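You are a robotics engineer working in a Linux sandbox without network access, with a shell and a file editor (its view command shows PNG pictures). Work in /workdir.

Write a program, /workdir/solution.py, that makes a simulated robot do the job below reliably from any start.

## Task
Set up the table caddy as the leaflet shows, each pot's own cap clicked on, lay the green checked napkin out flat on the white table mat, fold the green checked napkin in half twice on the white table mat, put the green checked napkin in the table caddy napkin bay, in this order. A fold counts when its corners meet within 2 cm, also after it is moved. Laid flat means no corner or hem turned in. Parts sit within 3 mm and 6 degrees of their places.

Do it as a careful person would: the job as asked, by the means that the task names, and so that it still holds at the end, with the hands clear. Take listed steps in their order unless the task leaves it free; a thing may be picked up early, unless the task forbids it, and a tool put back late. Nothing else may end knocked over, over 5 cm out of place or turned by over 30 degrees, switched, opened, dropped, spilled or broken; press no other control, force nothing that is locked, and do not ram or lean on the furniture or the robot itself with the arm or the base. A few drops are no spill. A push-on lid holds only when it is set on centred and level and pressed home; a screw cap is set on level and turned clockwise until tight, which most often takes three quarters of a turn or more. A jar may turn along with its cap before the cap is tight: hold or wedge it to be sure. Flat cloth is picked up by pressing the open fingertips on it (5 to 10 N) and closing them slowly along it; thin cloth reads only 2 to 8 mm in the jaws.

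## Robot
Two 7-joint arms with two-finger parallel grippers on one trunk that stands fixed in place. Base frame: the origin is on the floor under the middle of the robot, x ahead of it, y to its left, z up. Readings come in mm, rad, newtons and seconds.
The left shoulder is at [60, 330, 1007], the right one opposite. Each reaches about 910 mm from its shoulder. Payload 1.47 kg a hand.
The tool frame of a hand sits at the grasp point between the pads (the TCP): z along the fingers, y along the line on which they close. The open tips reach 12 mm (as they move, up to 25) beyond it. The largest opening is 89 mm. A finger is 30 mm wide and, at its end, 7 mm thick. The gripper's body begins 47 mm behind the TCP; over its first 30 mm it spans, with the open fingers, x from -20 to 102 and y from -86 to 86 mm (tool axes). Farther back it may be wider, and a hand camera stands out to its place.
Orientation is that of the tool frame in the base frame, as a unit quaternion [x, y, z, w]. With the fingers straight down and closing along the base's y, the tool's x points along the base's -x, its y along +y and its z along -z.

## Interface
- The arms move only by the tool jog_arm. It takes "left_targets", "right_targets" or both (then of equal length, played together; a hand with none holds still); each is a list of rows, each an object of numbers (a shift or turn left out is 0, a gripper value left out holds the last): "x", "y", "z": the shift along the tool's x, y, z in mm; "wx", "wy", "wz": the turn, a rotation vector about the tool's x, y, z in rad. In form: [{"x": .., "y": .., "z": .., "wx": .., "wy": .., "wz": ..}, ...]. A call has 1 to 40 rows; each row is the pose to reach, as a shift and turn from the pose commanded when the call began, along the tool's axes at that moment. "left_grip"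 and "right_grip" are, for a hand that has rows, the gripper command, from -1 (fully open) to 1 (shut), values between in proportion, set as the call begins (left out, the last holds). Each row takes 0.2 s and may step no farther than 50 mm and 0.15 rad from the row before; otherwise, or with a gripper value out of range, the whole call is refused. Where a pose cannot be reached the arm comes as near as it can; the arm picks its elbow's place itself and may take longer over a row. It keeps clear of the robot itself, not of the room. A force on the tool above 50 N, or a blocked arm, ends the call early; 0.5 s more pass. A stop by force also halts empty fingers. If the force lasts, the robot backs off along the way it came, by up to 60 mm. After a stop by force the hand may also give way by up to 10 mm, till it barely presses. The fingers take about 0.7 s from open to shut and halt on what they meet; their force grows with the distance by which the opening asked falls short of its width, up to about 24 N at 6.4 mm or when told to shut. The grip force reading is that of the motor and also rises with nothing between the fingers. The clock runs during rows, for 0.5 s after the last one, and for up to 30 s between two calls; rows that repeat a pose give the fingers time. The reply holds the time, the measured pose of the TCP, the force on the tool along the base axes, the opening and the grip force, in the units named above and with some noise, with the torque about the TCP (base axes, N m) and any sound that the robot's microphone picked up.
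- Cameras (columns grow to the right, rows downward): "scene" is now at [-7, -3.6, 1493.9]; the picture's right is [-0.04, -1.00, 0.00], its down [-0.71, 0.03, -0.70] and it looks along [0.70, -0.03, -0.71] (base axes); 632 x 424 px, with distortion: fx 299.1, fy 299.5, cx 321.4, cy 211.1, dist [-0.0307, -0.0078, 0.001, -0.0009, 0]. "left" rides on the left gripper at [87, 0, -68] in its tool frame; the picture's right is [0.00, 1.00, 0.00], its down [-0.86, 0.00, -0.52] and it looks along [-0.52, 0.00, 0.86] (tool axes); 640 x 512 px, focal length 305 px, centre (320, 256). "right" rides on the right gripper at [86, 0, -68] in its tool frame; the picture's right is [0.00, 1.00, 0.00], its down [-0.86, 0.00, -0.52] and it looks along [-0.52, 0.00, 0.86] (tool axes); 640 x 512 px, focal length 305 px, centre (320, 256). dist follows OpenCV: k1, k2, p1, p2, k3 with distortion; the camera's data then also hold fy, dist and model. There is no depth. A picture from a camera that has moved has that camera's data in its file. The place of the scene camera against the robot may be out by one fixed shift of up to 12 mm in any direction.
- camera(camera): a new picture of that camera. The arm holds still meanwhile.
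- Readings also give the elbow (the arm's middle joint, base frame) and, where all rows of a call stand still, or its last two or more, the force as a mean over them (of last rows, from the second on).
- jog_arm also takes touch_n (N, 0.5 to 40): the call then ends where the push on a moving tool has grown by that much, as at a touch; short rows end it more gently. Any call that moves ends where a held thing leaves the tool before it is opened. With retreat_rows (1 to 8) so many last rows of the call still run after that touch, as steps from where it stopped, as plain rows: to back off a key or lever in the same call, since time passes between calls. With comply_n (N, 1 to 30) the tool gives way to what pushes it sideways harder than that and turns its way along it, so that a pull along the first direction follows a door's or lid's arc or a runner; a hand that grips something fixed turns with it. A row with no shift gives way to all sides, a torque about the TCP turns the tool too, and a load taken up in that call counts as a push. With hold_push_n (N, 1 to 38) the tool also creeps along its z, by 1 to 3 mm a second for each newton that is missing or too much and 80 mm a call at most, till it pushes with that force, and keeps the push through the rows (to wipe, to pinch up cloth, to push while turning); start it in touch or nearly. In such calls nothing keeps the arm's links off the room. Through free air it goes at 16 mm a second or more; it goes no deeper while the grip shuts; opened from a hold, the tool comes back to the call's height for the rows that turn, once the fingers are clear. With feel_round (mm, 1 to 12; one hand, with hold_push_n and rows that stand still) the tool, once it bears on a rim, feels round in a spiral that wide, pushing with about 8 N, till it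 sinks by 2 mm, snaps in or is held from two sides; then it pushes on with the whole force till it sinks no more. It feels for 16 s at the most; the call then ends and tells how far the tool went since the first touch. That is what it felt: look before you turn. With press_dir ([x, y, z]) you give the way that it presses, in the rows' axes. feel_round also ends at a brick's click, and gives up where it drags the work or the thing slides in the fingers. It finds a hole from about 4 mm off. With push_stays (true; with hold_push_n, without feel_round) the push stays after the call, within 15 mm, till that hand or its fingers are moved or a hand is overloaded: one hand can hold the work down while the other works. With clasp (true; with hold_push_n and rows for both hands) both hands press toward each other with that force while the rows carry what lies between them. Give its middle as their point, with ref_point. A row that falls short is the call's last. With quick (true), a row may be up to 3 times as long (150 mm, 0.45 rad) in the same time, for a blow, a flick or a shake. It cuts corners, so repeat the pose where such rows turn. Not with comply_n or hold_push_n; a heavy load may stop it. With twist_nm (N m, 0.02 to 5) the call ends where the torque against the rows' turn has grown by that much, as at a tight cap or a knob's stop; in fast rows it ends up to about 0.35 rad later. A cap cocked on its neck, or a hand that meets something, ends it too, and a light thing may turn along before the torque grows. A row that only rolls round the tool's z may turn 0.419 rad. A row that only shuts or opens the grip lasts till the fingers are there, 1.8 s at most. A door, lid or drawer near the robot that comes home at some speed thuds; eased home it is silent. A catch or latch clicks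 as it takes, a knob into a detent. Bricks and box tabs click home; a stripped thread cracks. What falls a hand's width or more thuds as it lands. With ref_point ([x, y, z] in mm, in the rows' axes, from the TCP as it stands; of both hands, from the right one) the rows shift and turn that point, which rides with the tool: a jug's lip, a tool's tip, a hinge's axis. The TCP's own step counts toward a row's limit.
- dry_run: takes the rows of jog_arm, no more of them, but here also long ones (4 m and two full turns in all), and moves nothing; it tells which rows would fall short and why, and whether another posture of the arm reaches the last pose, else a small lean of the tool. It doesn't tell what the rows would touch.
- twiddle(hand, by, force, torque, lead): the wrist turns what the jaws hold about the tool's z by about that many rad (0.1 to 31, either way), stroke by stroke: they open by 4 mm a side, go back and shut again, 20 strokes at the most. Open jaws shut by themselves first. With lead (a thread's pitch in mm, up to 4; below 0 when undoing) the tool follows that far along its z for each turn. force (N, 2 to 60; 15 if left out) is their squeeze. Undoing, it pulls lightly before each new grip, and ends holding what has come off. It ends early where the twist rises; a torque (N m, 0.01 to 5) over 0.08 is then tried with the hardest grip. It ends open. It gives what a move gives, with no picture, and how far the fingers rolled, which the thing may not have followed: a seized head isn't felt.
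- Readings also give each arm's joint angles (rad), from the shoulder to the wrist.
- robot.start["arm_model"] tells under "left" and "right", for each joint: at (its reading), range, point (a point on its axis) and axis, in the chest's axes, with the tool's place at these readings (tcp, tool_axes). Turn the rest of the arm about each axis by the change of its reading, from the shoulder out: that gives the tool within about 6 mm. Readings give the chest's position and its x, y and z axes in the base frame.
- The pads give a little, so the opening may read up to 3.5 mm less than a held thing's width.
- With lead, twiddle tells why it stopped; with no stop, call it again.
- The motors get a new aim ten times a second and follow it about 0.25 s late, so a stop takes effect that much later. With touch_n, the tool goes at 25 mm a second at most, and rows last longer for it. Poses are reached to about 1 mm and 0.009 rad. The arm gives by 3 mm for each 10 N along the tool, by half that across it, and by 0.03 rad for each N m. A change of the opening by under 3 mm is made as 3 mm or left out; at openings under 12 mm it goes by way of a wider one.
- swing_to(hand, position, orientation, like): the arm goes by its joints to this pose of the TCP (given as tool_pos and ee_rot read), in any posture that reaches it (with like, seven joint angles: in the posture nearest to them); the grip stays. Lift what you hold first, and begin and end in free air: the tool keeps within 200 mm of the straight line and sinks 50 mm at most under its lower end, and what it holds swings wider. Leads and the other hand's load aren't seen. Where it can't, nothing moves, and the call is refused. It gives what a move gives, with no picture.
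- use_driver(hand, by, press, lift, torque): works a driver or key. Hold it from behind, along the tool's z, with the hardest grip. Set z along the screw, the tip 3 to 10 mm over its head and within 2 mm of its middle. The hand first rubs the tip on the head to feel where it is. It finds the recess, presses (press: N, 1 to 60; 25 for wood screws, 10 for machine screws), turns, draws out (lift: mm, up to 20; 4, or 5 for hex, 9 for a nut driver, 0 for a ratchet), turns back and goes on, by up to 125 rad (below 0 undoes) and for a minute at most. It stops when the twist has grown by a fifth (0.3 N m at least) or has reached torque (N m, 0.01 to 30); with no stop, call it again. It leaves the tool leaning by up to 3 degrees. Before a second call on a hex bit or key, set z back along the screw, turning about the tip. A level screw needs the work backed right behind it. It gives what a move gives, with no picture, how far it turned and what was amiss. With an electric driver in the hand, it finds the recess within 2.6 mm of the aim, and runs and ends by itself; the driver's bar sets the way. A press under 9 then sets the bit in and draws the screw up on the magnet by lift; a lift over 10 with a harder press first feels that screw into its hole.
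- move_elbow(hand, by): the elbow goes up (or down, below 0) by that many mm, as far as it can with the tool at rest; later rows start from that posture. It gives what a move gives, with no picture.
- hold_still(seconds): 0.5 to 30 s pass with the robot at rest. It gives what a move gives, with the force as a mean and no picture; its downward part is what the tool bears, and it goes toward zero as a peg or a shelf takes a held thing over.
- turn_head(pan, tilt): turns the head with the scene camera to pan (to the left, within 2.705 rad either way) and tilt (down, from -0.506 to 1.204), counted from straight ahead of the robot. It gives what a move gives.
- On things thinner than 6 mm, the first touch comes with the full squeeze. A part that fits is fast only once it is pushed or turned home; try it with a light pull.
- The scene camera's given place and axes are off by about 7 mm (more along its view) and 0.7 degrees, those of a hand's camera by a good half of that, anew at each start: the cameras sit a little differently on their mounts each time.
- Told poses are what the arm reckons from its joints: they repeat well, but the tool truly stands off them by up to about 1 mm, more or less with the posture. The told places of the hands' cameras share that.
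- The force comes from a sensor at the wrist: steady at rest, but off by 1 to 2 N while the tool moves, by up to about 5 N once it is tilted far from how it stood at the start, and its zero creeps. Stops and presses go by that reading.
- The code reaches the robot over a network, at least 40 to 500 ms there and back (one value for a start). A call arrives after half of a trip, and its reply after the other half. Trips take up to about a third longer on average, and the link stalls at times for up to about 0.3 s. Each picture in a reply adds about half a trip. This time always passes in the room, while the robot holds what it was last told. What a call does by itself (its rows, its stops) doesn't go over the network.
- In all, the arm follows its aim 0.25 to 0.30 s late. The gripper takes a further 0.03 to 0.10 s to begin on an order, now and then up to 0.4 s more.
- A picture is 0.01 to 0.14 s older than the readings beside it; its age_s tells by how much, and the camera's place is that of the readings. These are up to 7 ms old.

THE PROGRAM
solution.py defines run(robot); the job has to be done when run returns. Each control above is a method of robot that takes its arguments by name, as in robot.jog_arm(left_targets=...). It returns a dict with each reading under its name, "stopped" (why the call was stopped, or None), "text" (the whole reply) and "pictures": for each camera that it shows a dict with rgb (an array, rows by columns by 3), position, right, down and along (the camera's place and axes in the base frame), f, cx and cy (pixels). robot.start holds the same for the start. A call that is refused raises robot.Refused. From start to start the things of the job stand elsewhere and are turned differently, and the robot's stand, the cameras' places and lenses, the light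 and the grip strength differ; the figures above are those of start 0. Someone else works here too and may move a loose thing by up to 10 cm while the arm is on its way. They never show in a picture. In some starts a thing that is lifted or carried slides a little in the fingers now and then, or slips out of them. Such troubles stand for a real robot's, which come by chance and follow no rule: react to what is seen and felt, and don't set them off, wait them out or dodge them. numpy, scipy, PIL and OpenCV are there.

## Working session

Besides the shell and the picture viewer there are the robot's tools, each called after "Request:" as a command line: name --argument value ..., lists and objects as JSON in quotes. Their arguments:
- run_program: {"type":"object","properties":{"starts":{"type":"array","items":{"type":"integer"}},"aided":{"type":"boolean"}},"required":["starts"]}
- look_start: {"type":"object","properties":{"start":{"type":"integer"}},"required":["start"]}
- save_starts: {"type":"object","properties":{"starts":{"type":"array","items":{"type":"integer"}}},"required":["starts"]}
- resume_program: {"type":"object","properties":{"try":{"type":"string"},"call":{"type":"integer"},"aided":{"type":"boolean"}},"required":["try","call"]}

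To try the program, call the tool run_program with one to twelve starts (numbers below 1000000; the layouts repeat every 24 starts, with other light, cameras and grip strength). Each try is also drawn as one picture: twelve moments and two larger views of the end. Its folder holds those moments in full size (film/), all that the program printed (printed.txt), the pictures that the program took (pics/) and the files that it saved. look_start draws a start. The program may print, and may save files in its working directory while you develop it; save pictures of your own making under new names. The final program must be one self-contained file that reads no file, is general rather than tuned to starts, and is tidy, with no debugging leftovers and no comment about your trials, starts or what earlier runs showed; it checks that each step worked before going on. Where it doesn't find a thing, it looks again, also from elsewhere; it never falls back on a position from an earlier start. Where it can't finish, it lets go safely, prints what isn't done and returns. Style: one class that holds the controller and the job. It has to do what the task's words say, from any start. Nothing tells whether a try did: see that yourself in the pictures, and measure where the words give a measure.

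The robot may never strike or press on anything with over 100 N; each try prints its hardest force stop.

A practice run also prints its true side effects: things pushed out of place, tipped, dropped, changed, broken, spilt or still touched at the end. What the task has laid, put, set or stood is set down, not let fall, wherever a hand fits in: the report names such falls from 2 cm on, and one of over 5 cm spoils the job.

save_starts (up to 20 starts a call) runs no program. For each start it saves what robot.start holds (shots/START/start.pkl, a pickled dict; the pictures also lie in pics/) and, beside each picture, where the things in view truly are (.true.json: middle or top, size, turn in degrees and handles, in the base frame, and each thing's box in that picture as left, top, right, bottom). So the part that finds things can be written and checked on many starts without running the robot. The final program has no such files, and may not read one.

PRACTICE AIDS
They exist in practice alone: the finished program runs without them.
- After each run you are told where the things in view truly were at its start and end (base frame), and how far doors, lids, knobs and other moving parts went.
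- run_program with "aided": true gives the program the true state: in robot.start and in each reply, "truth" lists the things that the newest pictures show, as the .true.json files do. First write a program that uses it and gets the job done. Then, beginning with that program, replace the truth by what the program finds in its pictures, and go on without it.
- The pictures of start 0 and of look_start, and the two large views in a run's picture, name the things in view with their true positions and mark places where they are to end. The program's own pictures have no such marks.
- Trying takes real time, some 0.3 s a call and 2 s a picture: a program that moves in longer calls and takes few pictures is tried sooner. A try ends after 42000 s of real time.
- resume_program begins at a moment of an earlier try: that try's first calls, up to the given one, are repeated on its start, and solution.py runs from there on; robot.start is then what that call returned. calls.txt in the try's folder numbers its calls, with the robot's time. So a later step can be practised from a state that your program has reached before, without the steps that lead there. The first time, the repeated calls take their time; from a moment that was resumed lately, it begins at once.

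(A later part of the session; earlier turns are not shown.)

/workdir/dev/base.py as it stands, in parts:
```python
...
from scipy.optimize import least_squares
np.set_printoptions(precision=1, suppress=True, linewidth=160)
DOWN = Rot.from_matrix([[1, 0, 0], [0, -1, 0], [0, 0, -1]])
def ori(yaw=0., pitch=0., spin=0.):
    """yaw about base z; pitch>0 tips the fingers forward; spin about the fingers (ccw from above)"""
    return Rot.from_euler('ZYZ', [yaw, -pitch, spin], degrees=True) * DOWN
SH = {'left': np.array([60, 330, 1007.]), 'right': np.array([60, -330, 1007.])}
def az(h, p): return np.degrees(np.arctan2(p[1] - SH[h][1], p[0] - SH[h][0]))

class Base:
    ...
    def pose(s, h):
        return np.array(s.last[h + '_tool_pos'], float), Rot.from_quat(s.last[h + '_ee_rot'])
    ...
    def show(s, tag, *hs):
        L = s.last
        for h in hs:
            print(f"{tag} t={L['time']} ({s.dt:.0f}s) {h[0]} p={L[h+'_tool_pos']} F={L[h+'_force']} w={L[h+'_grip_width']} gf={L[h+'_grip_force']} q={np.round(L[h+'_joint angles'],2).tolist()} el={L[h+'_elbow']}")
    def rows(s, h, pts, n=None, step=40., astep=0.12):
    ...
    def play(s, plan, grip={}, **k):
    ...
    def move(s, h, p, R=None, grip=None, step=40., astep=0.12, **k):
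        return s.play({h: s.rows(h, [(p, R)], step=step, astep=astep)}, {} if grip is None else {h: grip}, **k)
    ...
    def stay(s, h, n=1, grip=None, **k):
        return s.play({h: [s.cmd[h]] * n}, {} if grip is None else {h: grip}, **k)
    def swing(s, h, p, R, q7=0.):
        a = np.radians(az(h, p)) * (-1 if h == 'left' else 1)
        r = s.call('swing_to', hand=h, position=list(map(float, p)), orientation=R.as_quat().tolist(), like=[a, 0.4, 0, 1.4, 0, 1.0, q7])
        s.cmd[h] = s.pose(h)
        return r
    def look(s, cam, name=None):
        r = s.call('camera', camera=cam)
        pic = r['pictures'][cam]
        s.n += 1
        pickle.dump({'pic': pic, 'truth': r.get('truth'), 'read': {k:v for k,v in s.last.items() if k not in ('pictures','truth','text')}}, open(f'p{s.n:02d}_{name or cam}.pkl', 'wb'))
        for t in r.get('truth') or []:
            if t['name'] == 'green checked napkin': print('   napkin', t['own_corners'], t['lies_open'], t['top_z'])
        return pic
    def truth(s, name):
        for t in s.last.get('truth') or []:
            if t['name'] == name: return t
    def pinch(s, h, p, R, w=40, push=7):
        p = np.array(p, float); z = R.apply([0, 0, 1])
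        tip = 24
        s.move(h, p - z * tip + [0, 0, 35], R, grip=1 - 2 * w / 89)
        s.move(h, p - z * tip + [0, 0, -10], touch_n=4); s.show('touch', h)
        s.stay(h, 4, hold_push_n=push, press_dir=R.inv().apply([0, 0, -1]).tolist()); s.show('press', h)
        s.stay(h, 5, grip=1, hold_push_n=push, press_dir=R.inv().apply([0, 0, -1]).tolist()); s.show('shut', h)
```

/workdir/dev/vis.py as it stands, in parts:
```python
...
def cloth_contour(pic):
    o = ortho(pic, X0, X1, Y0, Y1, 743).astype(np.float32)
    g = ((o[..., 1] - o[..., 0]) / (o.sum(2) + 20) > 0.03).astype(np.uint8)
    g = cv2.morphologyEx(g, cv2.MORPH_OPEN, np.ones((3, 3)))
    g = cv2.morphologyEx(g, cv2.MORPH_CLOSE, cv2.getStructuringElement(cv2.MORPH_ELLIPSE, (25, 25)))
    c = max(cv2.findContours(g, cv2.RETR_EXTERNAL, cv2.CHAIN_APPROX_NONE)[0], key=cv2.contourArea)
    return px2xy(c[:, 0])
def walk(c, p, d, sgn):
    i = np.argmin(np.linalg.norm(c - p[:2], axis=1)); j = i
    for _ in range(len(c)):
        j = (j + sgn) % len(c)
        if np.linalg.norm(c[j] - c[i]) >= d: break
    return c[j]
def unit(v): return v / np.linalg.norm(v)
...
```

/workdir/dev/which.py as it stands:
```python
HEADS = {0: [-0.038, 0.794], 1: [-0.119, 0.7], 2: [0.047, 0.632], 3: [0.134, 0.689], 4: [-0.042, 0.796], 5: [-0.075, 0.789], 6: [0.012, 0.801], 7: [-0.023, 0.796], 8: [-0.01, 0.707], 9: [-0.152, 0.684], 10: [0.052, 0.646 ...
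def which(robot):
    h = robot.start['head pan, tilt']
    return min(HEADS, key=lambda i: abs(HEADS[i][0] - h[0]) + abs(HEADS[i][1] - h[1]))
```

View /workdir/view/b.png

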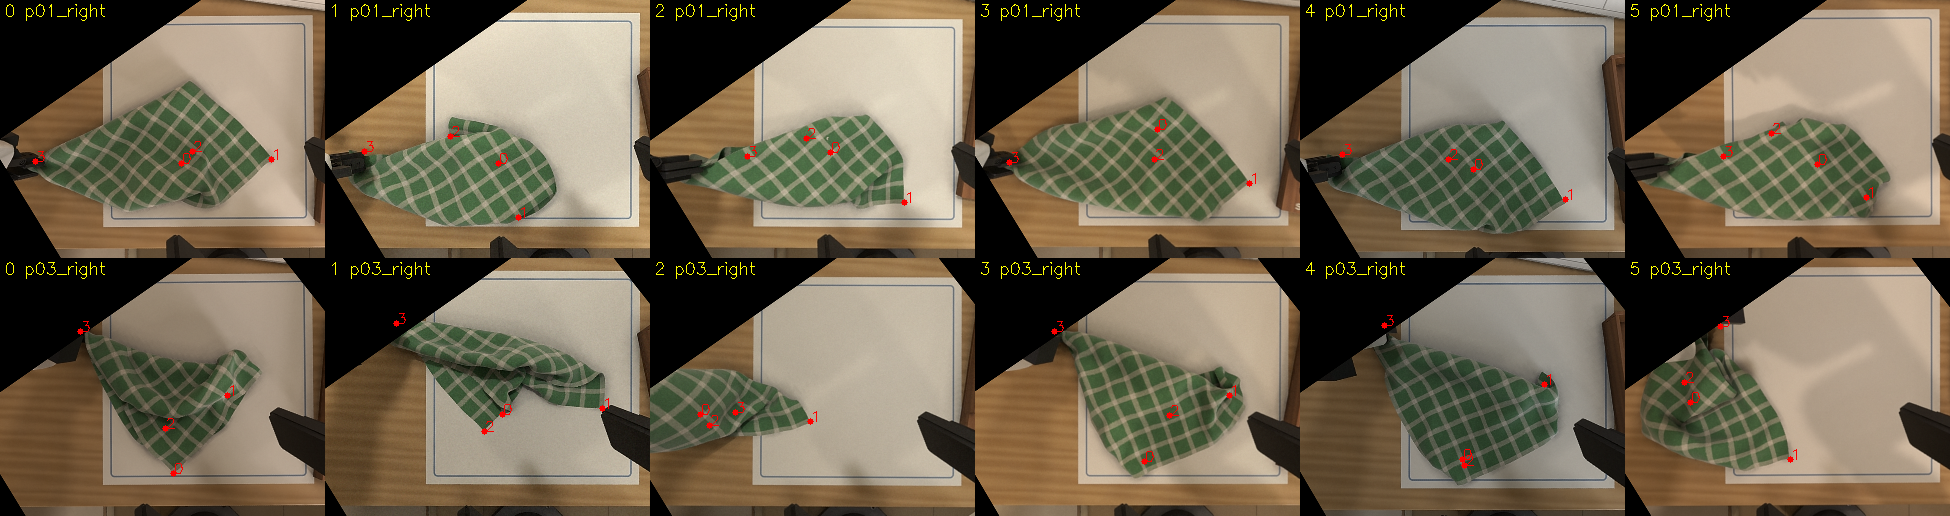

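View /workdir/view/a.png

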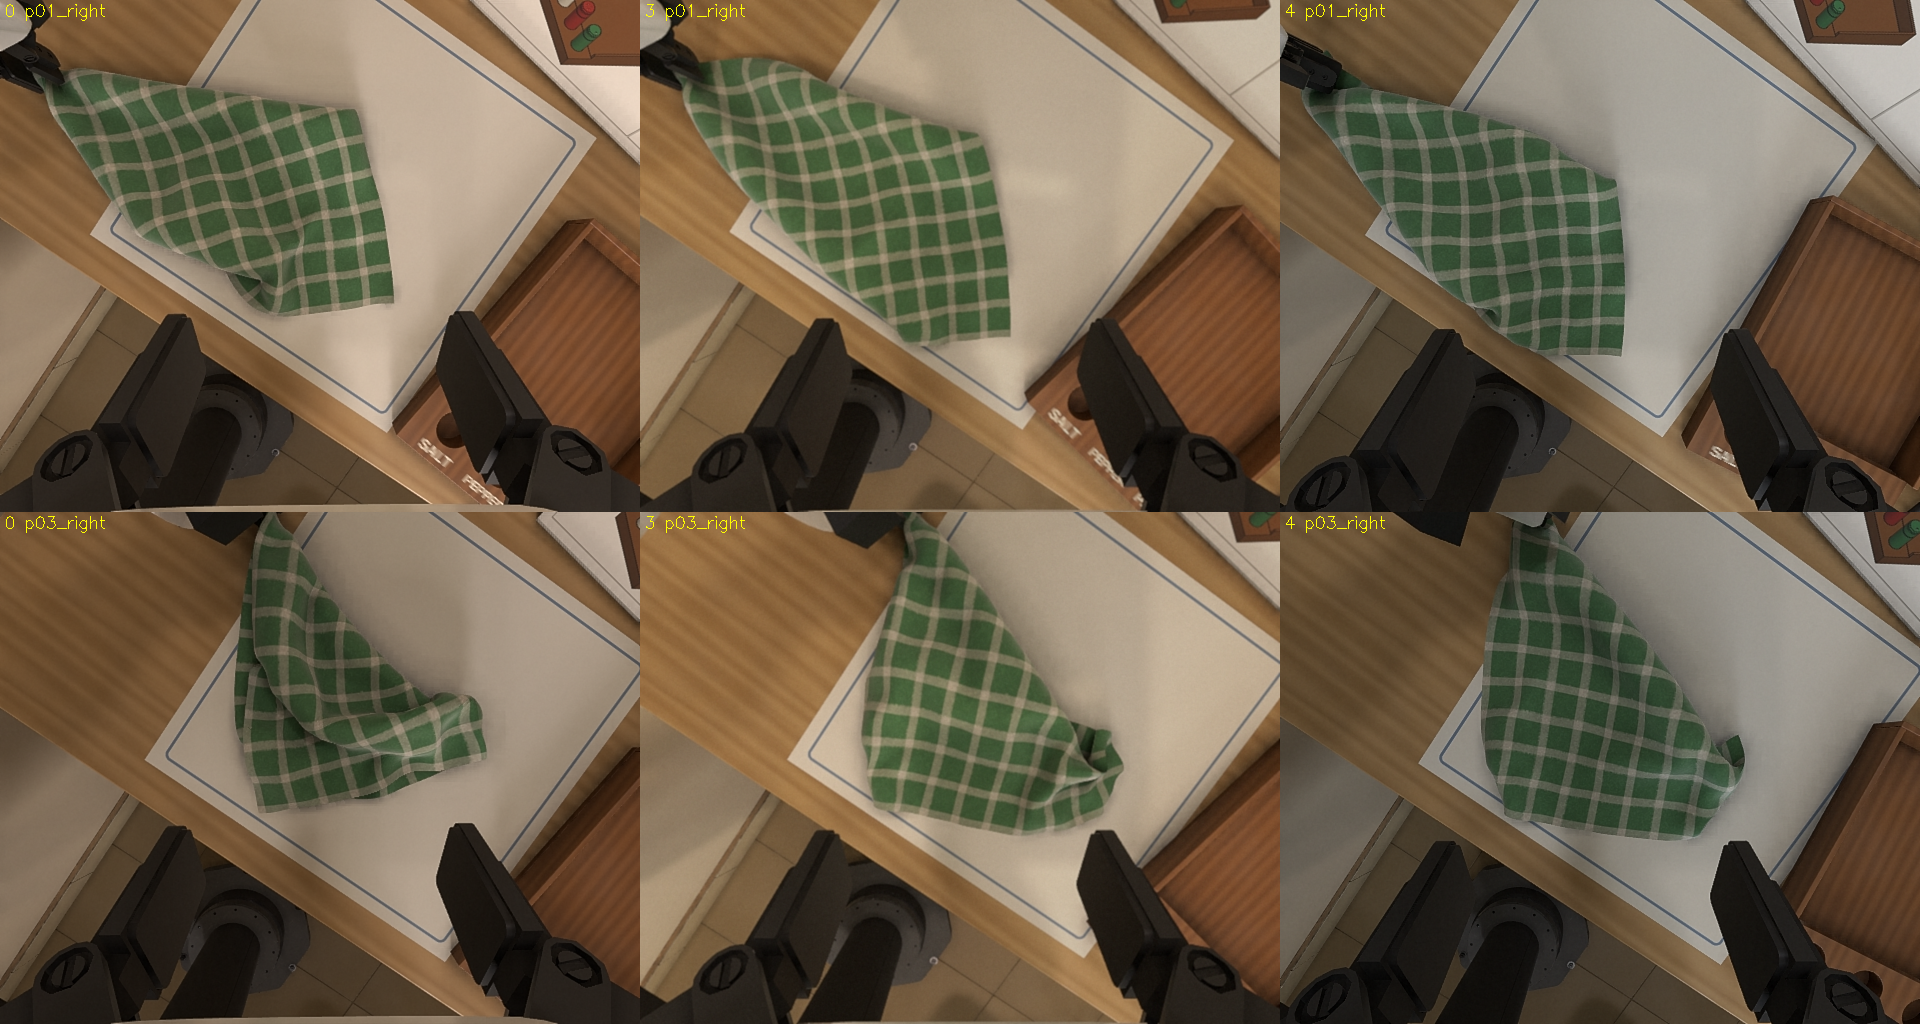

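```bash
cd /workdir
python3 - <<'E'
s=open('/workdir/dev/base.py').read()
s=s.replace("np.set_printoptions(","LOG = open('log.txt', 'w')\ndef print(*a):\n    LOG.write(' '.join(map(str, a)) + '\\n'); LOG.flush()\nnp.set_printoptions(")
s=s[:s.index("    def pinch(")]
s+='''    def tcp(s, p, R, up=0.):
        """TCP that puts the fingertips' lowest edge on p"""
        x, z = R.apply([1, 0, 0]), R.apply([0, 0, 1])
        return np.array(p, float) - z * 24 + np.sign(x[2]) * x * min(1, abs(x[2]) * 4) * 8 + [0, 0, up]
    def pinch(s, spec, w=40, push=7):
        """spec: {hand: (xy, R)}"""
        g = {h: 1 - 2 * w / 89 for h in spec}
        T = {h: s.tcp((*p[:2], 740), R) for h, (p, R) in spec.items()}
        s.play({h: s.rows(h, [(T[h] + [0, 0, 70], spec[h][1]), (T[h] + [0, 0, 14], None)], step=48, astep=0.145) for h in spec}, g)
        for h in spec:
            s.move(h, T[h] + [0, 0, -10], touch_n=4); s.show('touch', h)
            d = spec[h][1].inv().apply([0, 0, -1]).tolist()
            s.stay(h, 3, hold_push_n=push, press_dir=d)
            s.stay(h, 4, grip=1, hold_push_n=push, press_dir=d); s.show('shut', h)
        s.play({h: s.rows(h, [(s.cmd[h][0] + [0, 0, 12], None)]) for h in spec}, {h: 1 for h in spec}); s.show('held', *spec)
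    def path(s, L, R, step=45., astep=0.14, grip={}, **k):
        plan = {'left': [], 'right': []}; c = dict(s.cmd)
        for l, r in zip(L, R):
            n = max(len(s.rows('left', [l], step=step, astep=astep)), len(s.rows('right', [r], step=step, astep=astep)))
            for h, t in (('left', l), ('right', r)):
                plan[h] += s.rows(h, [t], n); s.cmd[h] = plan[h][-1]
        s.cmd = c
        return s.play(plan, grip, **k)
'''
open('/workdir/dev/base.py','w').write(s)
E
cat > dev/e5.py <<'E'
def deg(v): return np.degrees(np.arctan2(v[1], v[0]))
def vec(a): return np.array([np.cos(np.radians(a)), np.sin(np.radians(a))])
def wrap(a): return (a + 180) % 360 - 180
def reach(h, p, yaw):
    """least pitch along yaw that reaches p"""
    for t in range(0, 60, 3):
        R = ori(yaw, t)
        c = np.array([p[0], p[1], 765.]) - R.apply([0, 0, 271]) - SH[h]
        z = R.apply([0, 0, 1]); u = c - z * (c @ z)
        if np.linalg.norm(c - 76 * unit(u)) < 632: return t
    return 99
def grasp_ori(h, p, axis, want=None):
    a = az(h, p); best = None
    for yaw in (axis + 90, axis - 90):
        t = reach(h, p, yaw)
        cost = t + abs(wrap(yaw - a)) / 10 + (1000 if abs(wrap(yaw - a)) > 150 else 0) + (0 if want is None or vec(yaw) @ want > 0 else 30)
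        if best is None or cost < best[0]: best = cost, a + wrap(yaw - a), t
    print('grasp', h, np.array(p), best, want is None or vec(best[1]) @ want > 0)
    return ori(best[1], best[2])
def corner_dir(c, p):
    a, b_ = walk(c, p, 55, 1), walk(c, p, 55, -1)
    return unit(unit(p[:2] - a) + unit(p[:2] - b_))
def lay2(b, L, end_x, ym, Rl, Rr, Rl2, Rr2):
    def pair(x, z, d): return (np.array([x, ym + d / 2, z])), (np.array([x, ym - d / 2, z]))
    l0, r0 = b.cmd['left'][0], b.cmd['right'][0]
    m = (l0 + r0) / 2; d = min(L - 50, np.linalg.norm(l0 - r0)); u = unit(l0 - r0)
    l, r = pair(560, 1090, L - 40)
    b.path([(m + u * d / 2 + [0, 0, 130], None), (l, Rl)], [(m - u * d / 2 + [0, 0, 130], None), (r, Rr)]); b.show('up', 'left', 'right')
    l, r = pair(560, 1090, L + 50)
    b.path([(l, None)], [(r, None)], step=5, touch_n=3); b.show('taut', 'left', 'right')
    d = b.pose('left')[0][1] - b.pose('right')[0][1] - 8
    print('L', L, 'd', d)
    b.look('scene', 'hang')
    W = [pair(470, 1085, d), pair(480, 980, d), pair(600, 900, d), pair(end_x - 60, 800, d), pair(end_x, 785, d)]
    tl, tr = b.tcp((0, 0, 0), Rl2) * [1, 1, 0], b.tcp((0, 0, 0), Rr2) * [1, 1, 0]
    b.path([(w[0] + (tl if i > 2 else 0), Rl2 if i > 2 else Rl) for i, w in enumerate(W)], [(w[1] + (tr if i > 2 else 0), Rr2 if i > 2 else Rr) for i, w in enumerate(W)], step=35); b.show('laid', 'left', 'right')
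def release(b, outs):
    b.play({h: b.rows(h, [(b.cmd[h][0] * [1, 1, 0] + [0, 0, b.tcp((0, 0, 746), b.cmd[h][1])[2]], None)]) for h in outs})
    b.play({h: [b.cmd[h]] * 2 + b.rows(h, [(b.cmd[h][0] + [*(o * 30), 12], None), (b.cmd[h][0] + [*(o * 30), 90], None)], step=25) for h, o in outs.items()}, {h: 0.3 for h in outs})
def run(robot):
    b = Base(robot); k = which(robot) % 6
    N = 'green checked napkin'
    b.swing('left', (740, 320, 900), ori(0, 25))
    b.swing('right', (520, -300, 1020), ori(0, 0))
    b.pinch({'left': ((812, 316), ori(0, 25))})
    p = b.cmd['left'][0]
    Rt = ori(-25, 35, 85); Re = ori(60, 10)
    path = [(p + [-30, -30, 150], None), ((660, -60, 1180), Rt), ((660, -30, 1140), Rt), ((660, 110, 1080), None), ((660, 390, 790), Re)]
    b.play({'left': b.rows('left', path, step=45, astep=0.14), 'right': b.rows('right', [((480, -330, 1020), None)])}); b.show('laid', 'left')
    b.move('right', (640, 60, 980), ori(35, 28), step=48)
    c = cloth_contour(b.look('right', 'kite'))
    C = np.array(b.truth(N)['own_corners'][1])
    sgn = max((1, -1), key=lambda s: walk(c, C, 70, s)[0])
    t = unit(walk(c, C, 90, sgn) - walk(c, C, 20, sgn)); n = np.array([-t[1], t[0]]); n *= np.sign(n @ (c.mean(0) - C[:2]))
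    ln = 90
    while ln < 200 and abs((walk(c, C, ln + 10, sgn) - walk(c, C, 50, sgn)) @ n) < 12: ln += 10
    s = max(80, ln - 30)
    P = walk(c, C, s, sgn) + 12 * n
    print('C', C, 'P', P, 'n', n, 'hem', ln)
    b.pinch({'right': (P, grasp_ori('right', P, deg(n)))}, w=50)
    L = np.hypot(270, 285 - s)
    lay2(b, L, 840, 90, ori(-10, 10), ori(30, 15), ori(-10, 25), ori(30, 35))
    keep = k % 2 == 0
    release(b, {'right': vec(0)} if keep else {'right': vec(0), 'left': vec(30)})
    plan = {'right': b.rows('right', [((640, 60, 1000), ori(35, 28))], step=48)}
    if not keep: plan['left'] = b.rows('left', [((620, 340, 980), ori(0, 10))], step=48)
    b.play(plan)
    c = cloth_contour(b.look('right', 'mid'))
    K = np.array(b.truth(N)['own_corners'])
    A = K[3]; D = min(K[[0, 2]], key=lambda q: q[0])
    w, ins = ((40, 10), (50, 18), (60, 20))[k // 2]
    o = corner_dir(c, D); q = D[:2] - o * ins
    spec = {'right': (q, grasp_ori('right', q, deg(o), unit((A - D)[:2])))}
    if not keep:
        o = corner_dir(c, A); q = A[:2] - o * ins
        spec['left'] = q, grasp_ori('left', q, deg(o), unit((D - A)[:2]))
    b.pinch(spec, w)
    b.look('right', 'grip')
    lay2(b, 270, 845, 85, ori(-45, 5), ori(45, 5), ori(-45, 30), ori(45, 36))
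    release(b, {'right': vec(-45), 'left': vec(45)})
    b.path([((600, 340, 980), ori(0, 10))], [((660, 40, 1020), ori(30, 28))], grip={'right': -1})
    b.look('right', 'flat')
E
cat > tools/logs.sh <<'E'
# logs.sh RUN pattern
for d in $(ls -dv /workdir/runs/$(printf %03d $1)_*); do echo "== ${d##*start}"; grep -E "$2" $d/log.txt | sed -E 's/ q=.*//; s/ \([0-9]+s\)//; s/\.0([],])/\1/g' | cut -c1-${3:-170}; done
E
cat dev/base.py dev/which.py dev/vis.py dev/e5.py > solution.py
```

```text
(no output)
```

Request:
run_program --starts '[0,1,2,3,4,5]' --aided true

```text
start 0: the program ran to its end; ended at 106 s after 39 calls; force stops 0; side effects: none; picture: runs/008_start0/film.png
truly, at the start (base frame, mm): wooden table caddy middle [688.0, -230.0, 756.0], turned -96.0 degrees; salt cellar middle [579.0, -414.0, 778.0], turned 173.0 degrees; pepper pot middle [648.0, -422.0, 778.0], turned 173.0 degrees; toothpick pot middle [718.0, -430.0, 778.0], turned 173.0 degrees; white pot cap middle [640.0, -492.0, 755.0], turned 173.0 degrees; red pot cap middle [709.0, -500.0, 755.0], turned 173.0 degrees; green pot cap middle [570.0, -484.0, 755.0], turned 173.0 degrees; green checked napkin middle [688.0, 350.0, 759.0], its own corners [[692.0, 364.0, 741.0], [604.0, 409.0, 741.0], [657.0, 300.0, 741.0], [834.0, 322.0, 741.0]], 25% lying open; white table mat top [735.0, 79.0, 740.0], turned -90.0 degrees; table caddy napkin bay top [721.0, -233.0, 746.0], turned -96.0 degrees
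truly, at the end (base frame, mm): wooden table caddy middle [688.0, -230.0, 756.0], turned -96.0 degrees; salt cellar middle [579.0, -414.0, 778.0], turned 173.0 degrees; pepper pot middle [648.0, -422.0, 778.0], turned 173.0 degrees; toothpick pot middle [718.0, -430.0, 778.0], turned 173.0 degrees; white pot cap middle [640.0, -492.0, 755.0], turned 173.0 degrees; red pot cap middle [709.0, -500.0, 755.0], turned 173.0 degrees; green pot cap middle [570.0, -484.0, 755.0], turned 173.0 degrees; green checked napkin middle [725.0, 109.0, 743.0], its own corners [[827.0, -52.0, 746.0], [559.0, -49.0, 741.0], [589.0, 284.0, 741.0], [854.0, 238.0, 741.0]], 81% lying open; white table mat top [735.0, 79.0, 740.0], turned -90.0 degrees; table caddy napkin bay top [721.0, -233.0, 746.0], turned -96.0 degrees; table caddy leaflet middle [1026.0, -142.0, 873.0], turned -98.0 degrees

start 1: the program ran to its end; ended at 111 s after 42 calls; force stops 1, the hardest at 50 N; side effects: none; picture: runs/008_start1/film.png
truly, at the start (base frame, mm): wooden table caddy middle [696.0, -240.0, 756.0], turned -78.0 degrees; salt cellar middle [605.0, -418.0, 778.0], turned 180.0 degrees; pepper pot middle [675.0, -418.0, 778.0], turned 180.0 degrees; toothpick pot middle [745.0, -418.0, 778.0], turned 180.0 degrees; white pot cap middle [675.0, -488.0, 755.0], turned 180.0 degrees; red pot cap middle [745.0, -488.0, 755.0], turned 180.0 degrees; green pot cap middle [605.0, -488.0, 755.0], turned 180.0 degrees; green checked napkin middle [688.0, 350.0, 759.0], its own corners [[692.0, 364.0, 741.0], [604.0, 409.0, 741.0], [657.0, 300.0, 741.0], [834.0, 322.0, 741.0]], 25% lying open; white table mat top [735.0, 79.0, 740.0], turned -90.0 degrees; table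 caddy napkin bay top [728.0, -233.0, 746.0], turned -78.0 degrees
truly, at the end (base frame, mm): wooden table caddy middle [696.0, -240.0, 756.0], turned -78.0 degrees; salt cellar middle [605.0, -418.0, 778.0], turned 180.0 degrees; pepper pot middle [675.0, -418.0, 778.0], turned 180.0 degrees; toothpick pot middle [745.0, -418.0, 778.0], turned 180.0 degrees; white pot cap middle [675.0, -488.0, 755.0], turned 180.0 degrees; red pot cap middle [745.0, -488.0, 755.0], turned 180.0 degrees; green pot cap middle [605.0, -488.0, 755.0], turned 180.0 degrees; green checked napkin middle [659.0, 236.0, 750.0], its own corners [[553.0, 290.0, 740.0], [548.0, 123.0, 741.0], [617.0, 289.0, 776.0], [865.0, 242.0, 741.0]], 38% lying open; white table mat top [735.0, 79.0, 740.0], turned -90.0 degrees; table caddy napkin bay top [728.0, -233.0, 746.0], turned -78.0 degrees

start 2: the program ran to its end; ended at 102 s after 39 calls; force stops 0; side effects: none; picture: runs/008_start2/film.png
truly, at the start (base frame, mm): wooden table caddy middle [729.0, -226.0, 756.0], turned -98.0 degrees; salt cellar middle [620.0, -430.0, 778.0], turned -173.0 degrees; pepper pot middle [689.0, -422.0, 778.0], turned -173.0 degrees; toothpick pot middle [759.0, -414.0, 778.0], turned -173.0 degrees; white pot cap middle [697.0, -491.0, 755.0], turned -173.0 degrees; red pot cap middle [767.0, -483.0, 755.0], turned -173.0 degrees; green pot cap middle [628.0, -499.0, 755.0], turned -173.0 degrees; green checked napkin middle [688.0, 350.0, 759.0], its own corners [[692.0, 364.0, 741.0], [604.0, 409.0, 741.0], [657.0, 300.0, 741.0], [834.0, 322.0, 741.0]], 25% lying open; white table mat top [735.0, 79.0, 740.0], turned -90.0 degrees; table caddy napkin bay top [762.0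, -231.0, 746.0], turned -98.0 degrees
truly, at the end (base frame, mm): wooden table caddy middle [729.0, -226.0, 756.0], turned -98.0 degrees; salt cellar middle [620.0, -430.0, 778.0], turned -173.0 degrees; pepper pot middle [689.0, -422.0, 778.0], turned -173.0 degrees; toothpick pot middle [759.0, -414.0, 778.0], turned -173.0 degrees; white pot cap middle [697.0, -491.0, 755.0], turned -173.0 degrees; red pot cap middle [767.0, -483.0, 755.0], turned -173.0 degrees; green pot cap middle [628.0, -499.0, 755.0], turned -173.0 degrees; green checked napkin middle [731.0, 102.0, 742.0], its own corners [[838.0, -47.0, 748.0], [570.0, -65.0, 741.0], [589.0, 270.0, 741.0], [868.0, 252.0, 741.0]], 80% lying open; white table mat top [735.0, 79.0, 740.0], turned -90.0 degrees; table caddy napkin bay top [762.0, -231.0, 746.0], turned -98.0 degrees

start 3: the program ran to its end; ended at 105 s after 42 calls; force stops 0; side effects: none; picture: runs/008_start3/film.png
truly, at the start (base frame, mm): wooden table caddy middle [700.0, -219.0, 756.0], turned -100.0 degrees; salt cellar middle [574.0, -427.0, 778.0], turned -173.0 degrees; pepper pot middle [644.0, -418.0, 778.0], turned -173.0 degrees; toothpick pot middle [713.0, -410.0, 778.0], turned -173.0 degrees; white pot cap middle [652.0, -488.0, 755.0], turned -173.0 degrees; red pot cap middle [722.0, -479.0, 755.0], turned -173.0 degrees; green pot cap middle [583.0, -496.0, 755.0], turned -173.0 degrees; green checked napkin middle [688.0, 350.0, 759.0], its own corners [[692.0, 364.0, 741.0], [604.0, 409.0, 741.0], [657.0, 300.0, 741.0], [834.0, 322.0, 741.0]], 25% lying open; white table mat top [735.0, 79.0, 740.0], turned -90.0 degrees; table caddy napkin bay top [733.0, -225.0, 746.0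], turned -100.0 degrees
truly, at the end (base frame, mm): wooden table caddy middle [700.0, -220.0, 756.0], turned -100.0 degrees; salt cellar middle [574.0, -427.0, 778.0], turned -173.0 degrees; pepper pot middle [644.0, -418.0, 778.0], turned -173.0 degrees; toothpick pot middle [713.0, -410.0, 778.0], turned -173.0 degrees; white pot cap middle [652.0, -488.0, 755.0], turned -173.0 degrees; red pot cap middle [722.0, -479.0, 755.0], turned -173.0 degrees; green pot cap middle [583.0, -496.0, 755.0], turned -173.0 degrees; green checked napkin middle [739.0, 101.0, 743.0], its own corners [[845.0, -51.0, 751.0], [571.0, -60.0, 741.0], [604.0, 272.0, 741.0], [846.0, 249.0, 741.0]], 81% lying open; white table mat top [735.0, 79.0, 740.0], turned -90.0 degrees; table caddy napkin bay top [733.0, -226.0, 746.0], turned -100.0 degrees; table caddy leaflet middle [1040.0, -85.0, 873.0], turned -97.0 degrees

start 4: the program ran to its end; ended at 109 s after 39 calls; force stops 0; side effects: none; picture: runs/008_start4/film.png
truly, at the start (base frame, mm): wooden table caddy middle [713.0, -215.0, 756.0], turned -83.0 degrees; salt cellar middle [606.0, -400.0, 778.0], turned 166.0 degrees; pepper pot middle [673.0, -417.0, 778.0], turned 166.0 degrees; toothpick pot middle [741.0, -434.0, 778.0], turned 166.0 degrees; white pot cap middle [656.0, -485.0, 755.0], turned 166.0 degrees; red pot cap middle [724.0, -502.0, 755.0], turned 166.0 degrees; green pot cap middle [589.0, -468.0, 755.0], turned 166.0 degrees; green checked napkin middle [688.0, 350.0, 759.0], its own corners [[692.0, 364.0, 741.0], [604.0, 409.0, 741.0], [657.0, 300.0, 741.0], [834.0, 322.0, 741.0]], 25% lying open; white table mat top [735.0, 79.0, 740.0], turned -90.0 degrees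; table caddy napkin bay top [746.0, -210.0, 746.0], turned -83.0 degrees
truly, at the end (base frame, mm): wooden table caddy middle [715.0, -224.0, 756.0], turned -86.0 degrees; salt cellar middle [606.0, -400.0, 778.0], turned 166.0 degrees; pepper pot middle [673.0, -417.0, 778.0], turned 166.0 degrees; toothpick pot middle [741.0, -434.0, 778.0], turned 166.0 degrees; white pot cap middle [656.0, -485.0, 755.0], turned 166.0 degrees; red pot cap middle [724.0, -502.0, 755.0], turned 166.0 degrees; green pot cap middle [589.0, -468.0, 755.0], turned 166.0 degrees; green checked napkin middle [726.0, 106.0, 742.0], its own corners [[834.0, -49.0, 742.0], [560.0, -60.0, 742.0], [580.0, 275.0, 741.0], [847.0, 266.0, 741.0]], 85% lying open; white table mat top [735.0, 79.0, 740.0], turned -90.0 degrees; table caddy napkin bay top [748.0, -221.0, 746.0], turned -86.0 degrees; table caddy leaflet middle [1021.0, -103.0, 873.0], turned -100.0 degrees

start 5: the program ran to its end; ended at 99 s after 41 calls; force stops 0; side effects: none; picture: runs/008_start5/film.png
truly, at the start (base frame, mm): wooden table caddy middle [733.0, -250.0, 756.0], turned -91.0 degrees; salt cellar middle [605.0, -418.0, 778.0], turned 180.0 degrees; pepper pot middle [675.0, -418.0, 778.0], turned 180.0 degrees; toothpick pot middle [745.0, -418.0, 778.0], turned 180.0 degrees; white pot cap middle [675.0, -488.0, 755.0], turned 180.0 degrees; red pot cap middle [745.0, -488.0, 755.0], turned 180.0 degrees; green pot cap middle [605.0, -488.0, 755.0], turned 180.0 degrees; green checked napkin middle [688.0, 350.0, 759.0], its own corners [[692.0, 364.0, 741.0], [604.0, 409.0, 741.0], [657.0, 300.0, 741.0], [834.0, 322.0, 741.0]], 25% lying open; white table mat top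 [735.0, 79.0, 740.0], turned -90.0 degrees; table caddy napkin bay top [766.0, -250.0, 746.0], turned -91.0 degrees; little grey board middle [675.0, -453.0, 744.0], turned -90.0 degrees
truly, at the end (base frame, mm): wooden table caddy middle [733.0, -250.0, 756.0], turned -91.0 degrees; salt cellar middle [605.0, -418.0, 778.0], turned 180.0 degrees; pepper pot middle [675.0, -418.0, 778.0], turned 180.0 degrees; toothpick pot middle [745.0, -418.0, 778.0], turned 180.0 degrees; white pot cap middle [675.0, -488.0, 755.0], turned 180.0 degrees; red pot cap middle [745.0, -488.0, 755.0], turned 180.0 degrees; green pot cap middle [605.0, -488.0, 755.0], turned 180.0 degrees; green checked napkin middle [734.0, 104.0, 745.0], its own corners [[840.0, -52.0, 748.0], [567.0, -52.0, 741.0], [612.0, 277.0, 741.0], [830.0, 247.0, 757.0]], 78% lying open; white table mat top [735.0, 79.0, 740.0], turned -90.0 degrees; table caddy napkin bay top [766.0, -250.0, 746.0], turned -91.0 degrees; table caddy leaflet middle [1040.0, -73.0, 873.0], turned -92.0 degrees
```

```bash
cd /workdir; python3 tools/multi.py 8 6 0.56 ortho kite mid flat; bash tools/logs.sh 8 '^(held|grasp|L |C |   !)' 130
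```

```text
== 0
held t=15.8 l p=[809.3, 315.8, 772.2] F=[0.6, 0.8, -1.3] w=1.9 gf=23.6
C [592. -10. 741.] P [671.   50.7] n [-0.6  0.8] hem 120
grasp right [671.   50.7] (np.float64(3.3798202447074006), np.float64(35.72739822279969), 3) True
held t=36.7 r p=[671.6, 51.2, 770.9] F=[-0.7, 0.7, 0] w=1.9 gf=24.1
L 333.0540496676178 d 359.8
grasp right [604.9 124.9] (np.float64(7.383946446582615), np.float64(83.69373123517026), 3) True
held t=75.9 r p=[607, 122.5, 770.9] F=[0.1, 0.4, 0] w=1.7 gf=24.4
L 270 d 267.9
== 1
held t=19.4 l p=[809, 316.3, 772.5] F=[0.3, 0.2, -0.7] w=2.4 gf=3.5
C [623. -23. 741.] P [729.5  94.5] n [-0.7  0.7] hem 180
grasp right [729.5  94.5] (np.float64(22.262451217602738), np.float64(45.00000000000001), 21) True
held t=37.1 r p=[729.8, 92.6, 773.4] F=[0.1, -0.3, 0.6] w=2.0 gf=28.4
L 301.8691769624716 d 341.70000000000005
grasp right [582.6 135. ] (np.float64(3.1118214142456537), np.float64(72.78541105813076), 0) True
grasp left [839.  268.5] (np.float64(49.27661365615669), np.float64(-17.283499991292302), 18) False
held t=79.7 r p=[585.9, 134.1, 776.8] F=[0.3, -0.2, 0.1] w=0.0 gf=20.0
held t=79.7 l p=[839.6, 272.3, 772.8] F=[0.3, 0.1, -0.9] w=2.0 gf=27.9
L 270 d 312.8
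== 2
held t=15.4 l p=[808.8, 315.8, 774.2] F=[-0.3, 0.2, -0.4] w=2.0 gf=21.4
C [598. -18. 744.] P [699.8  95.7] n [-0.7  0.7] hem 180
grasp right [699.8  95.7] (np.float64(15.962253359200577), np.float64(43.26429541107163), 15) True
held t=36.4 r p=[700.8, 96.8, 771.9] F=[0.1, 0.4, -0.1] w=10.5 gf=20.5
L 301.8691769624716 d 320.79999999999995
grasp right [585.3 137.1] (np.float64(3.2407544742752834), np.float64(74.04800453737263), 0) True
held t=73.7 r p=[587.5, 134.7, 771] F=[1.3, 0.4, -0.5] w=1.5 gf=21.6
L 270 d 251.7
== 3
held t=14.3 l p=[808.6, 314.8, 773.6] F=[0.5, 0.2, -0.2] w=1.9 gf=28.0
C [579.   2. 741.] P [659.4  43.6] n [-0.5  0.9] hem 110
grasp right [659.4  43.6] (np.float64(0.42895916820598357), np.float64(27.64597536373867), 0) True
held t=31.3 r p=[660.1, 42.8, 771] F=[-0.2, 0.3, -0.3] w=1.9 gf=27.8
L 339.00589965367857 d 377.7
grasp right [615.   76.2] (np.float64(5.136332559166311), np.float64(87.56662266187627), 0) True
grasp left [816.3 282. ] (np.float64(42.78956316255058), np.float64(4.268074169161475), 12) False
held t=78.6 r p=[617.8, 75.1, 777.8] F=[1, 1.1, 0.1] w=1.9 gf=7.0
held t=78.6 l p=[816.8, 286.5, 774.1] F=[-0.7, -1, -0.4] w=1.9 gf=27.5
L 270 d 289.90000000000003
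== 4
held t=19.9 l p=[810, 315.5, 773.6] F=[0.1, -0.1, -0.1] w=2.4 gf=4.2
C [574. -14. 741.] P [689.   90.7] n [-0.6  0.8] hem 180
grasp right [689.   90.7] (np.float64(12.194830917582738), np.float64(35.72739822279969), 12) True
held t=39.4 r p=[690.8, 90.4, 771.7] F=[0.2, 0.1, -0.3] w=2.0 gf=27.9
L 301.8691769624716 d 333.2
grasp right [604.6 122.2] (np.float64(6.942243583757346), np.float64(79.12601210393677), 3) True
held t=80.9 r p=[605.9, 124.5, 771.2] F=[-0.1, 0.1, -0.4] w=1.5 gf=27.8
L 270 d 253.0
== 5
held t=15.6 l p=[809.1, 315.9, 773.8] F=[0.8, -0.1, -0.3] w=2.3 gf=2.8
C [590. -14. 741.] P [710.2  92.1] n [-0.6  0.8] hem 180
grasp right [710.2  92.1] (np.float64(18.752312669079252), np.float64(40.51539399045539), 18) True
held t=33.9 r p=[707.4, 92.4, 774.5] F=[0.1, -0.2, 0] w=11.5 gf=26.6
L 301.8691769624716 d 321.6
grasp right [588.2 137.3] (np.float64(3.1944811965452233), np.float64(73.44574310193715), 0) True
grasp left [846.5 263.4] (np.float64(53.36437817915889), np.float64(-28.482710725644644), 21) False
held t=69.8 r p=[590.8, 136.9, 777.9] F=[2.2, 0.9, -0.2] w=2.3 gf=8.4
held t=69.8 l p=[846.1, 261.5, 774.1] F=[-1.8, -0.9, -0.1] w=2.1 gf=27.2
L 270 d 267.5
```

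View /workdir/view/a.png

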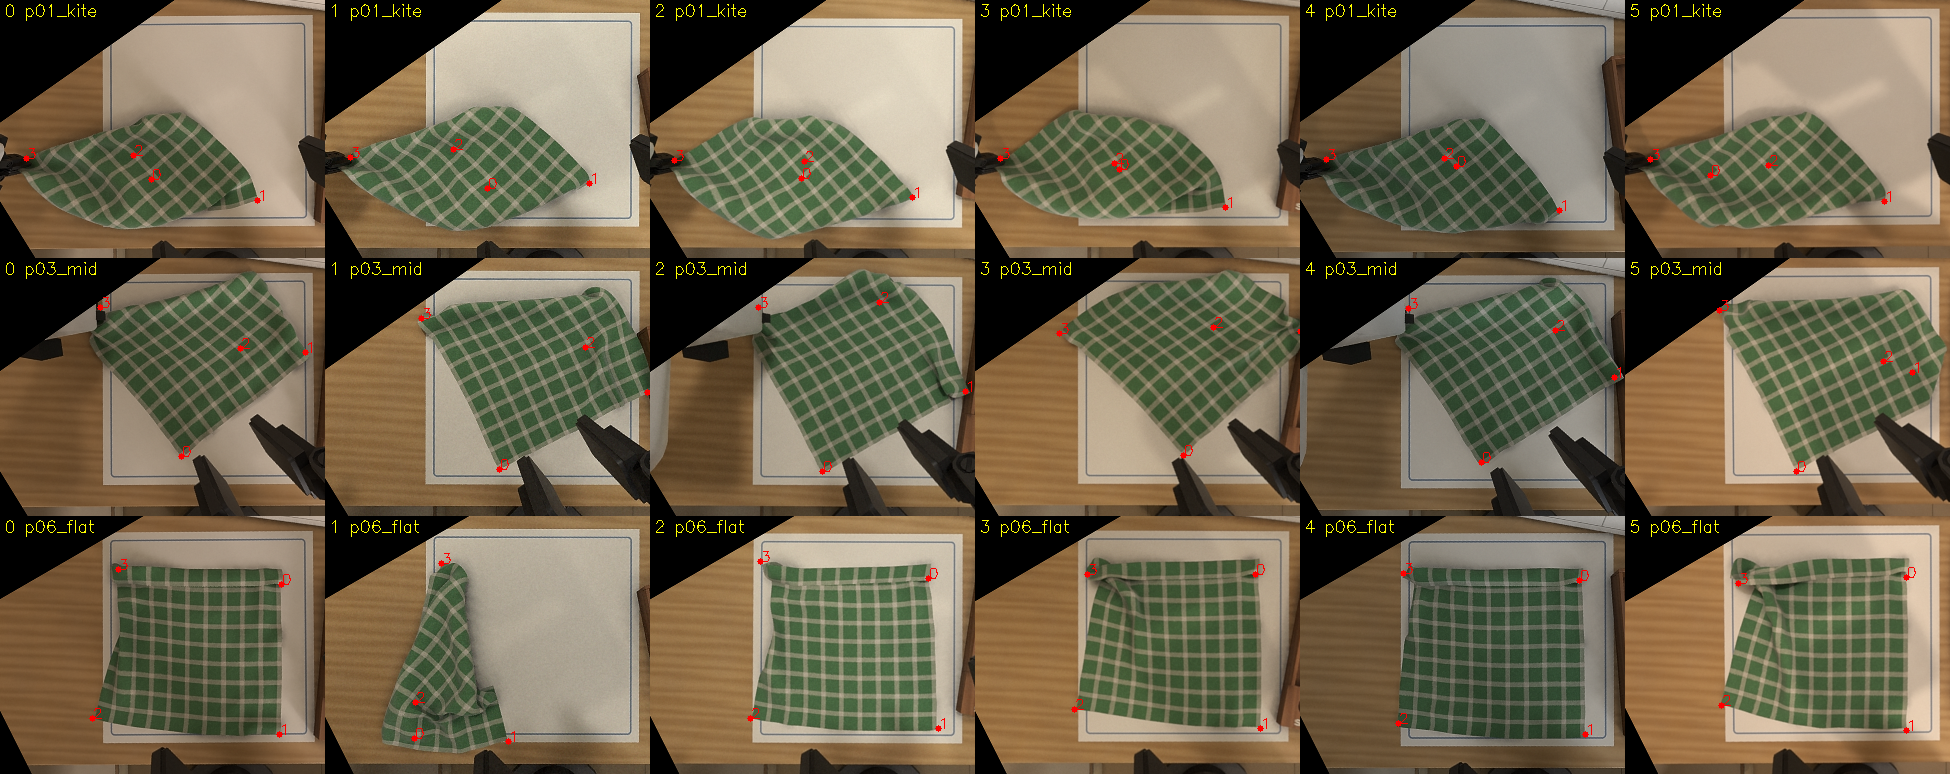

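```bash
cd /workdir; bash tools/logs.sh 8 'napkin' 130 | head -24; grep -B3 -A3 '!' runs/008_start1/log.txt | cut -c1-200; grep -E "touch|shut" runs/008_start[135]/log.txt | cut -c15-130; python3 tools/multi.py 8_2_4 3 1 raw hang grip flat
```

```text
== 0
   napkin [[629, 179, 753], [592, -10, 741], [672, 212, 741], [667, 402, 760]] 0.49 792.0
   napkin [[516, 99, 860], [548, -118, 970], [626, 57, 910], [579, 301, 1040]] 0.39 1069.0
   napkin [[595, 126, 741], [781, -96, 741], [789, 21, 741], [861, 270, 760]] 0.64 776.0
   napkin [[607, 125, 745], [777, -101, 742], [789, 21, 741], [861, 270, 760]] 0.65 776.0
   napkin [[572, -27, 1017], [645, -13, 755], [613, 309, 749], [637, 241, 1029]] 0.19 1045.0
   napkin [[827, -52, 746], [559, -49, 741], [589, 284, 741], [854, 238, 741]] 0.81 770.0
== 1
   napkin [[614, 160, 758], [623, -23, 741], [683, 221, 741], [668, 404, 758]] 0.5 789.0
   napkin [[555, 111, 830], [581, -148, 946], [621, 5, 962], [567, 278, 1057]] 0.26 1080.0
   napkin [[573, 138, 741], [710, -126, 762], [790, -15, 741], [842, 278, 741]] 0.71 766.0
   napkin [[573, 147, 741], [710, -126, 761], [795, -8, 741], [851, 279, 741]] 0.76 762.0
   napkin [[540, 280, 778], [651, 86, 742], [558, 253, 788], [571, 246, 1054]] 0.27 1076.0
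   napkin [[553, 290, 740], [548, 123, 741], [617, 289, 776], [865, 242, 741]] 0.38 780.0
== 2
   napkin [[632, 179, 741], [598, -18, 744], [661, 174, 741], [664, 406, 759]] 0.54 790.0
   napkin [[568, 179, 792], [588, -109, 899], [655, 32, 938], [583, 300, 1025]] 0.25 1053.0
   napkin [[568, 142, 741], [712, -114, 760], [871, 40, 741], [861, 256, 758]] 0.77 775.0
   napkin [[588, 137, 752], [712, -114, 757], [871, 37, 743], [861, 256, 758]] 0.78 775.0
   napkin [[571, -13, 1006], [633, -55, 750], [643, 217, 741], [655, 246, 1003]] 0.25 1020.0
   napkin [[838, -47, 748], [570, -65, 741], [589, 270, 741], [868, 252, 741]] 0.8 768.0
== 3
   napkin [[647, 192, 741], [579, 2, 741], [658, 201, 742], [667, 405, 758]] 0.49 789.0
   napkin [[520, 86, 879], [529, -159, 1044], [617, 49, 927], [568, 296, 1058]] 0.4 1087.0
1/log.txt:touch t=10.9 (12s) l p=[809.4, 315.6, 768.4] F=[0.6, -0.1, -0.2] w=40.1 gf=0.0 q=[-0.22, 1.0, 0.32, 1.32, 
1/log.txt:shut t=18.5 (67s) l p=[810.8, 318.1, 768.8] F=[0.6, 2.8, 6.6] w=2.7 gf=3.9 q=[-0.21, 1.0, 0.31, 1.32, -0.5
1/log.txt:touch t=32.6 (19s) r p=[729.8, 92.7, 766.3] F=[0.2, -0.4, 0.5] w=50.0 gf=0.1 q=[0.46, 1.24, 0.19, 0.81, -0
1/log.txt:shut t=36.2 (34s) r p=[730.8, 93.7, 767.9] F=[-1.7, -0.9, 7.0] w=2.0 gf=27.8 q=[0.46, 1.24, 0.19, 0.81, -0
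1/log.txt:touch t=70.3 (17s) r p=[583.3, 134.8, 764.8] F=[0.3, -0.5, 0.3] w=40.1 gf=0.1 q=[0.6, 1.1, 0.26, 0.96, -0.
1/log.txt:shut t=73.5 (29s) r p=[586.2, 134.0, 765.2] F=[1.3, -1.3, 7.1] w=0.0 gf=20.4 q=[0.59, 1.1, 0.26, 0.96, -0.
1/log.txt:touch t=75.1 (24s) l p=[839.4, 271.4, 767.7] F=[0.3, 0.4, -0.4] w=39.4 gf=0.1 q=[0.02, 1.22, 0.09, 0.81, -
1/log.txt:shut t=78.7 (32s) l p=[841.1, 272.1, 768.2] F=[-1.1, 0.6, 6.9] w=2.0 gf=27.9 q=[0.02, 1.23, 0.09, 0.79, -0
3/log.txt:touch t=10.3 (8s) l p=[809.1, 315.1, 769.4] F=[0.4, -0.1, 0.5] w=39.7 gf=0.2 q=[-0.22, 1.0, 0.32, 1.32, -0
3/log.txt:shut t=13.3 (20s) l p=[811.0, 314.2, 770.0] F=[-0.5, -1.1, 7.6] w=1.9 gf=27.4 q=[-0.21, 1.0, 0.31, 1.32, -
3/log.txt:touch t=27.4 (18s) r p=[660.8, 42.8, 764.1] F=[0.1, -0.1, 0.9] w=49.9 gf=0.3 q=[0.48, 1.13, 0.15, 0.88, -0
3/log.txt:shut t=30.4 (19s) r p=[661.8, 44.9, 765.9] F=[-0.1, 1.1, 7.6] w=1.9 gf=27.2 q=[0.48, 1.14, 0.16, 0.86, -0.
3/log.txt:touch t=64.1 (10s) r p=[615.6, 74.7, 764.1] F=[0.0, -0.4, 0.9] w=49.9 gf=0.0 q=[0.5, 1.03, 0.23, 1.07, -0.
3/log.txt:shut t=71.6 (78s) r p=[617.8, 74.9, 765.9] F=[0.6, -0.6, 6.7] w=1.9 gf=7.0 q=[0.5, 1.03, 0.23, 1.07, -0.23
3/log.txt:touch t=73.2 (22s) l p=[816.7, 287.1, 766.9] F=[0.4, -0.2, 1.3] w=49.9 gf=0.7 q=[0.08, 1.18, -0.02, 0.84, 
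3/log.txt:shut t=77.0 (54s) l p=[817.9, 284.3, 768.4] F=[-1.1, -2.3, 7.2] w=1.9 gf=27.9 q=[0.08, 1.18, -0.02, 0.83, 
5/log.txt:touch t=11.1 (10s) l p=[810.3, 315.5, 768.1] F=[0.7, -0.2, 0.8] w=40.3 gf=0.0 q=[-0.21, 1.0, 0.31, 1.31, -
5/log.txt:shut t=14.7 (23s) l p=[811.4, 315.7, 768.8] F=[0.3, 0.1, 6.9] w=2.3 gf=3.3 q=[-0.21, 1.0, 0.31, 1.31, -0.5
5/log.txt:touch t=29.4 (18s) r p=[707.8, 93.0, 767.6] F=[0.1, -0.1, 0.9] w=50.0 gf=0.3 q=[0.4, 1.18, 0.34, 0.92, -0.
5/log.txt:shut t=33.0 (24s) r p=[708.3, 95.7, 769.6] F=[-0.3, 0.5, 7.2] w=11.5 gf=26.8 q=[0.41, 1.18, 0.34, 0.9, -0.
5/log.txt:touch t=56.3 (11s) r p=[588.0, 136.6, 762.9] F=[0.1, -0.4, 0.9] w=59.6 gf=0.2 q=[0.56, 1.14, 0.35, 0.89, -
5/log.txt:shut t=63.9 (69s) r p=[589.4, 136.5, 766.2] F=[0.8, -0.9, 7.1] w=2.1 gf=7.6 q=[0.56, 1.14, 0.35, 0.89, -0.
5/log.txt:touch t=65.7 (19s) l p=[847.3, 263.1, 766.2] F=[0.2, 0.2, 0.7] w=59.6 gf=0.7 q=[-0.07, 1.27, 0.3, 0.76, -0
5/log.txt:shut t=69.0 (25s) l p=[847.4, 259.2, 768.8] F=[-2.2, -2.6, 7.8] w=2.1 gf=27.4 q=[-0.07, 1.26, 0.3, 0.78, -
```

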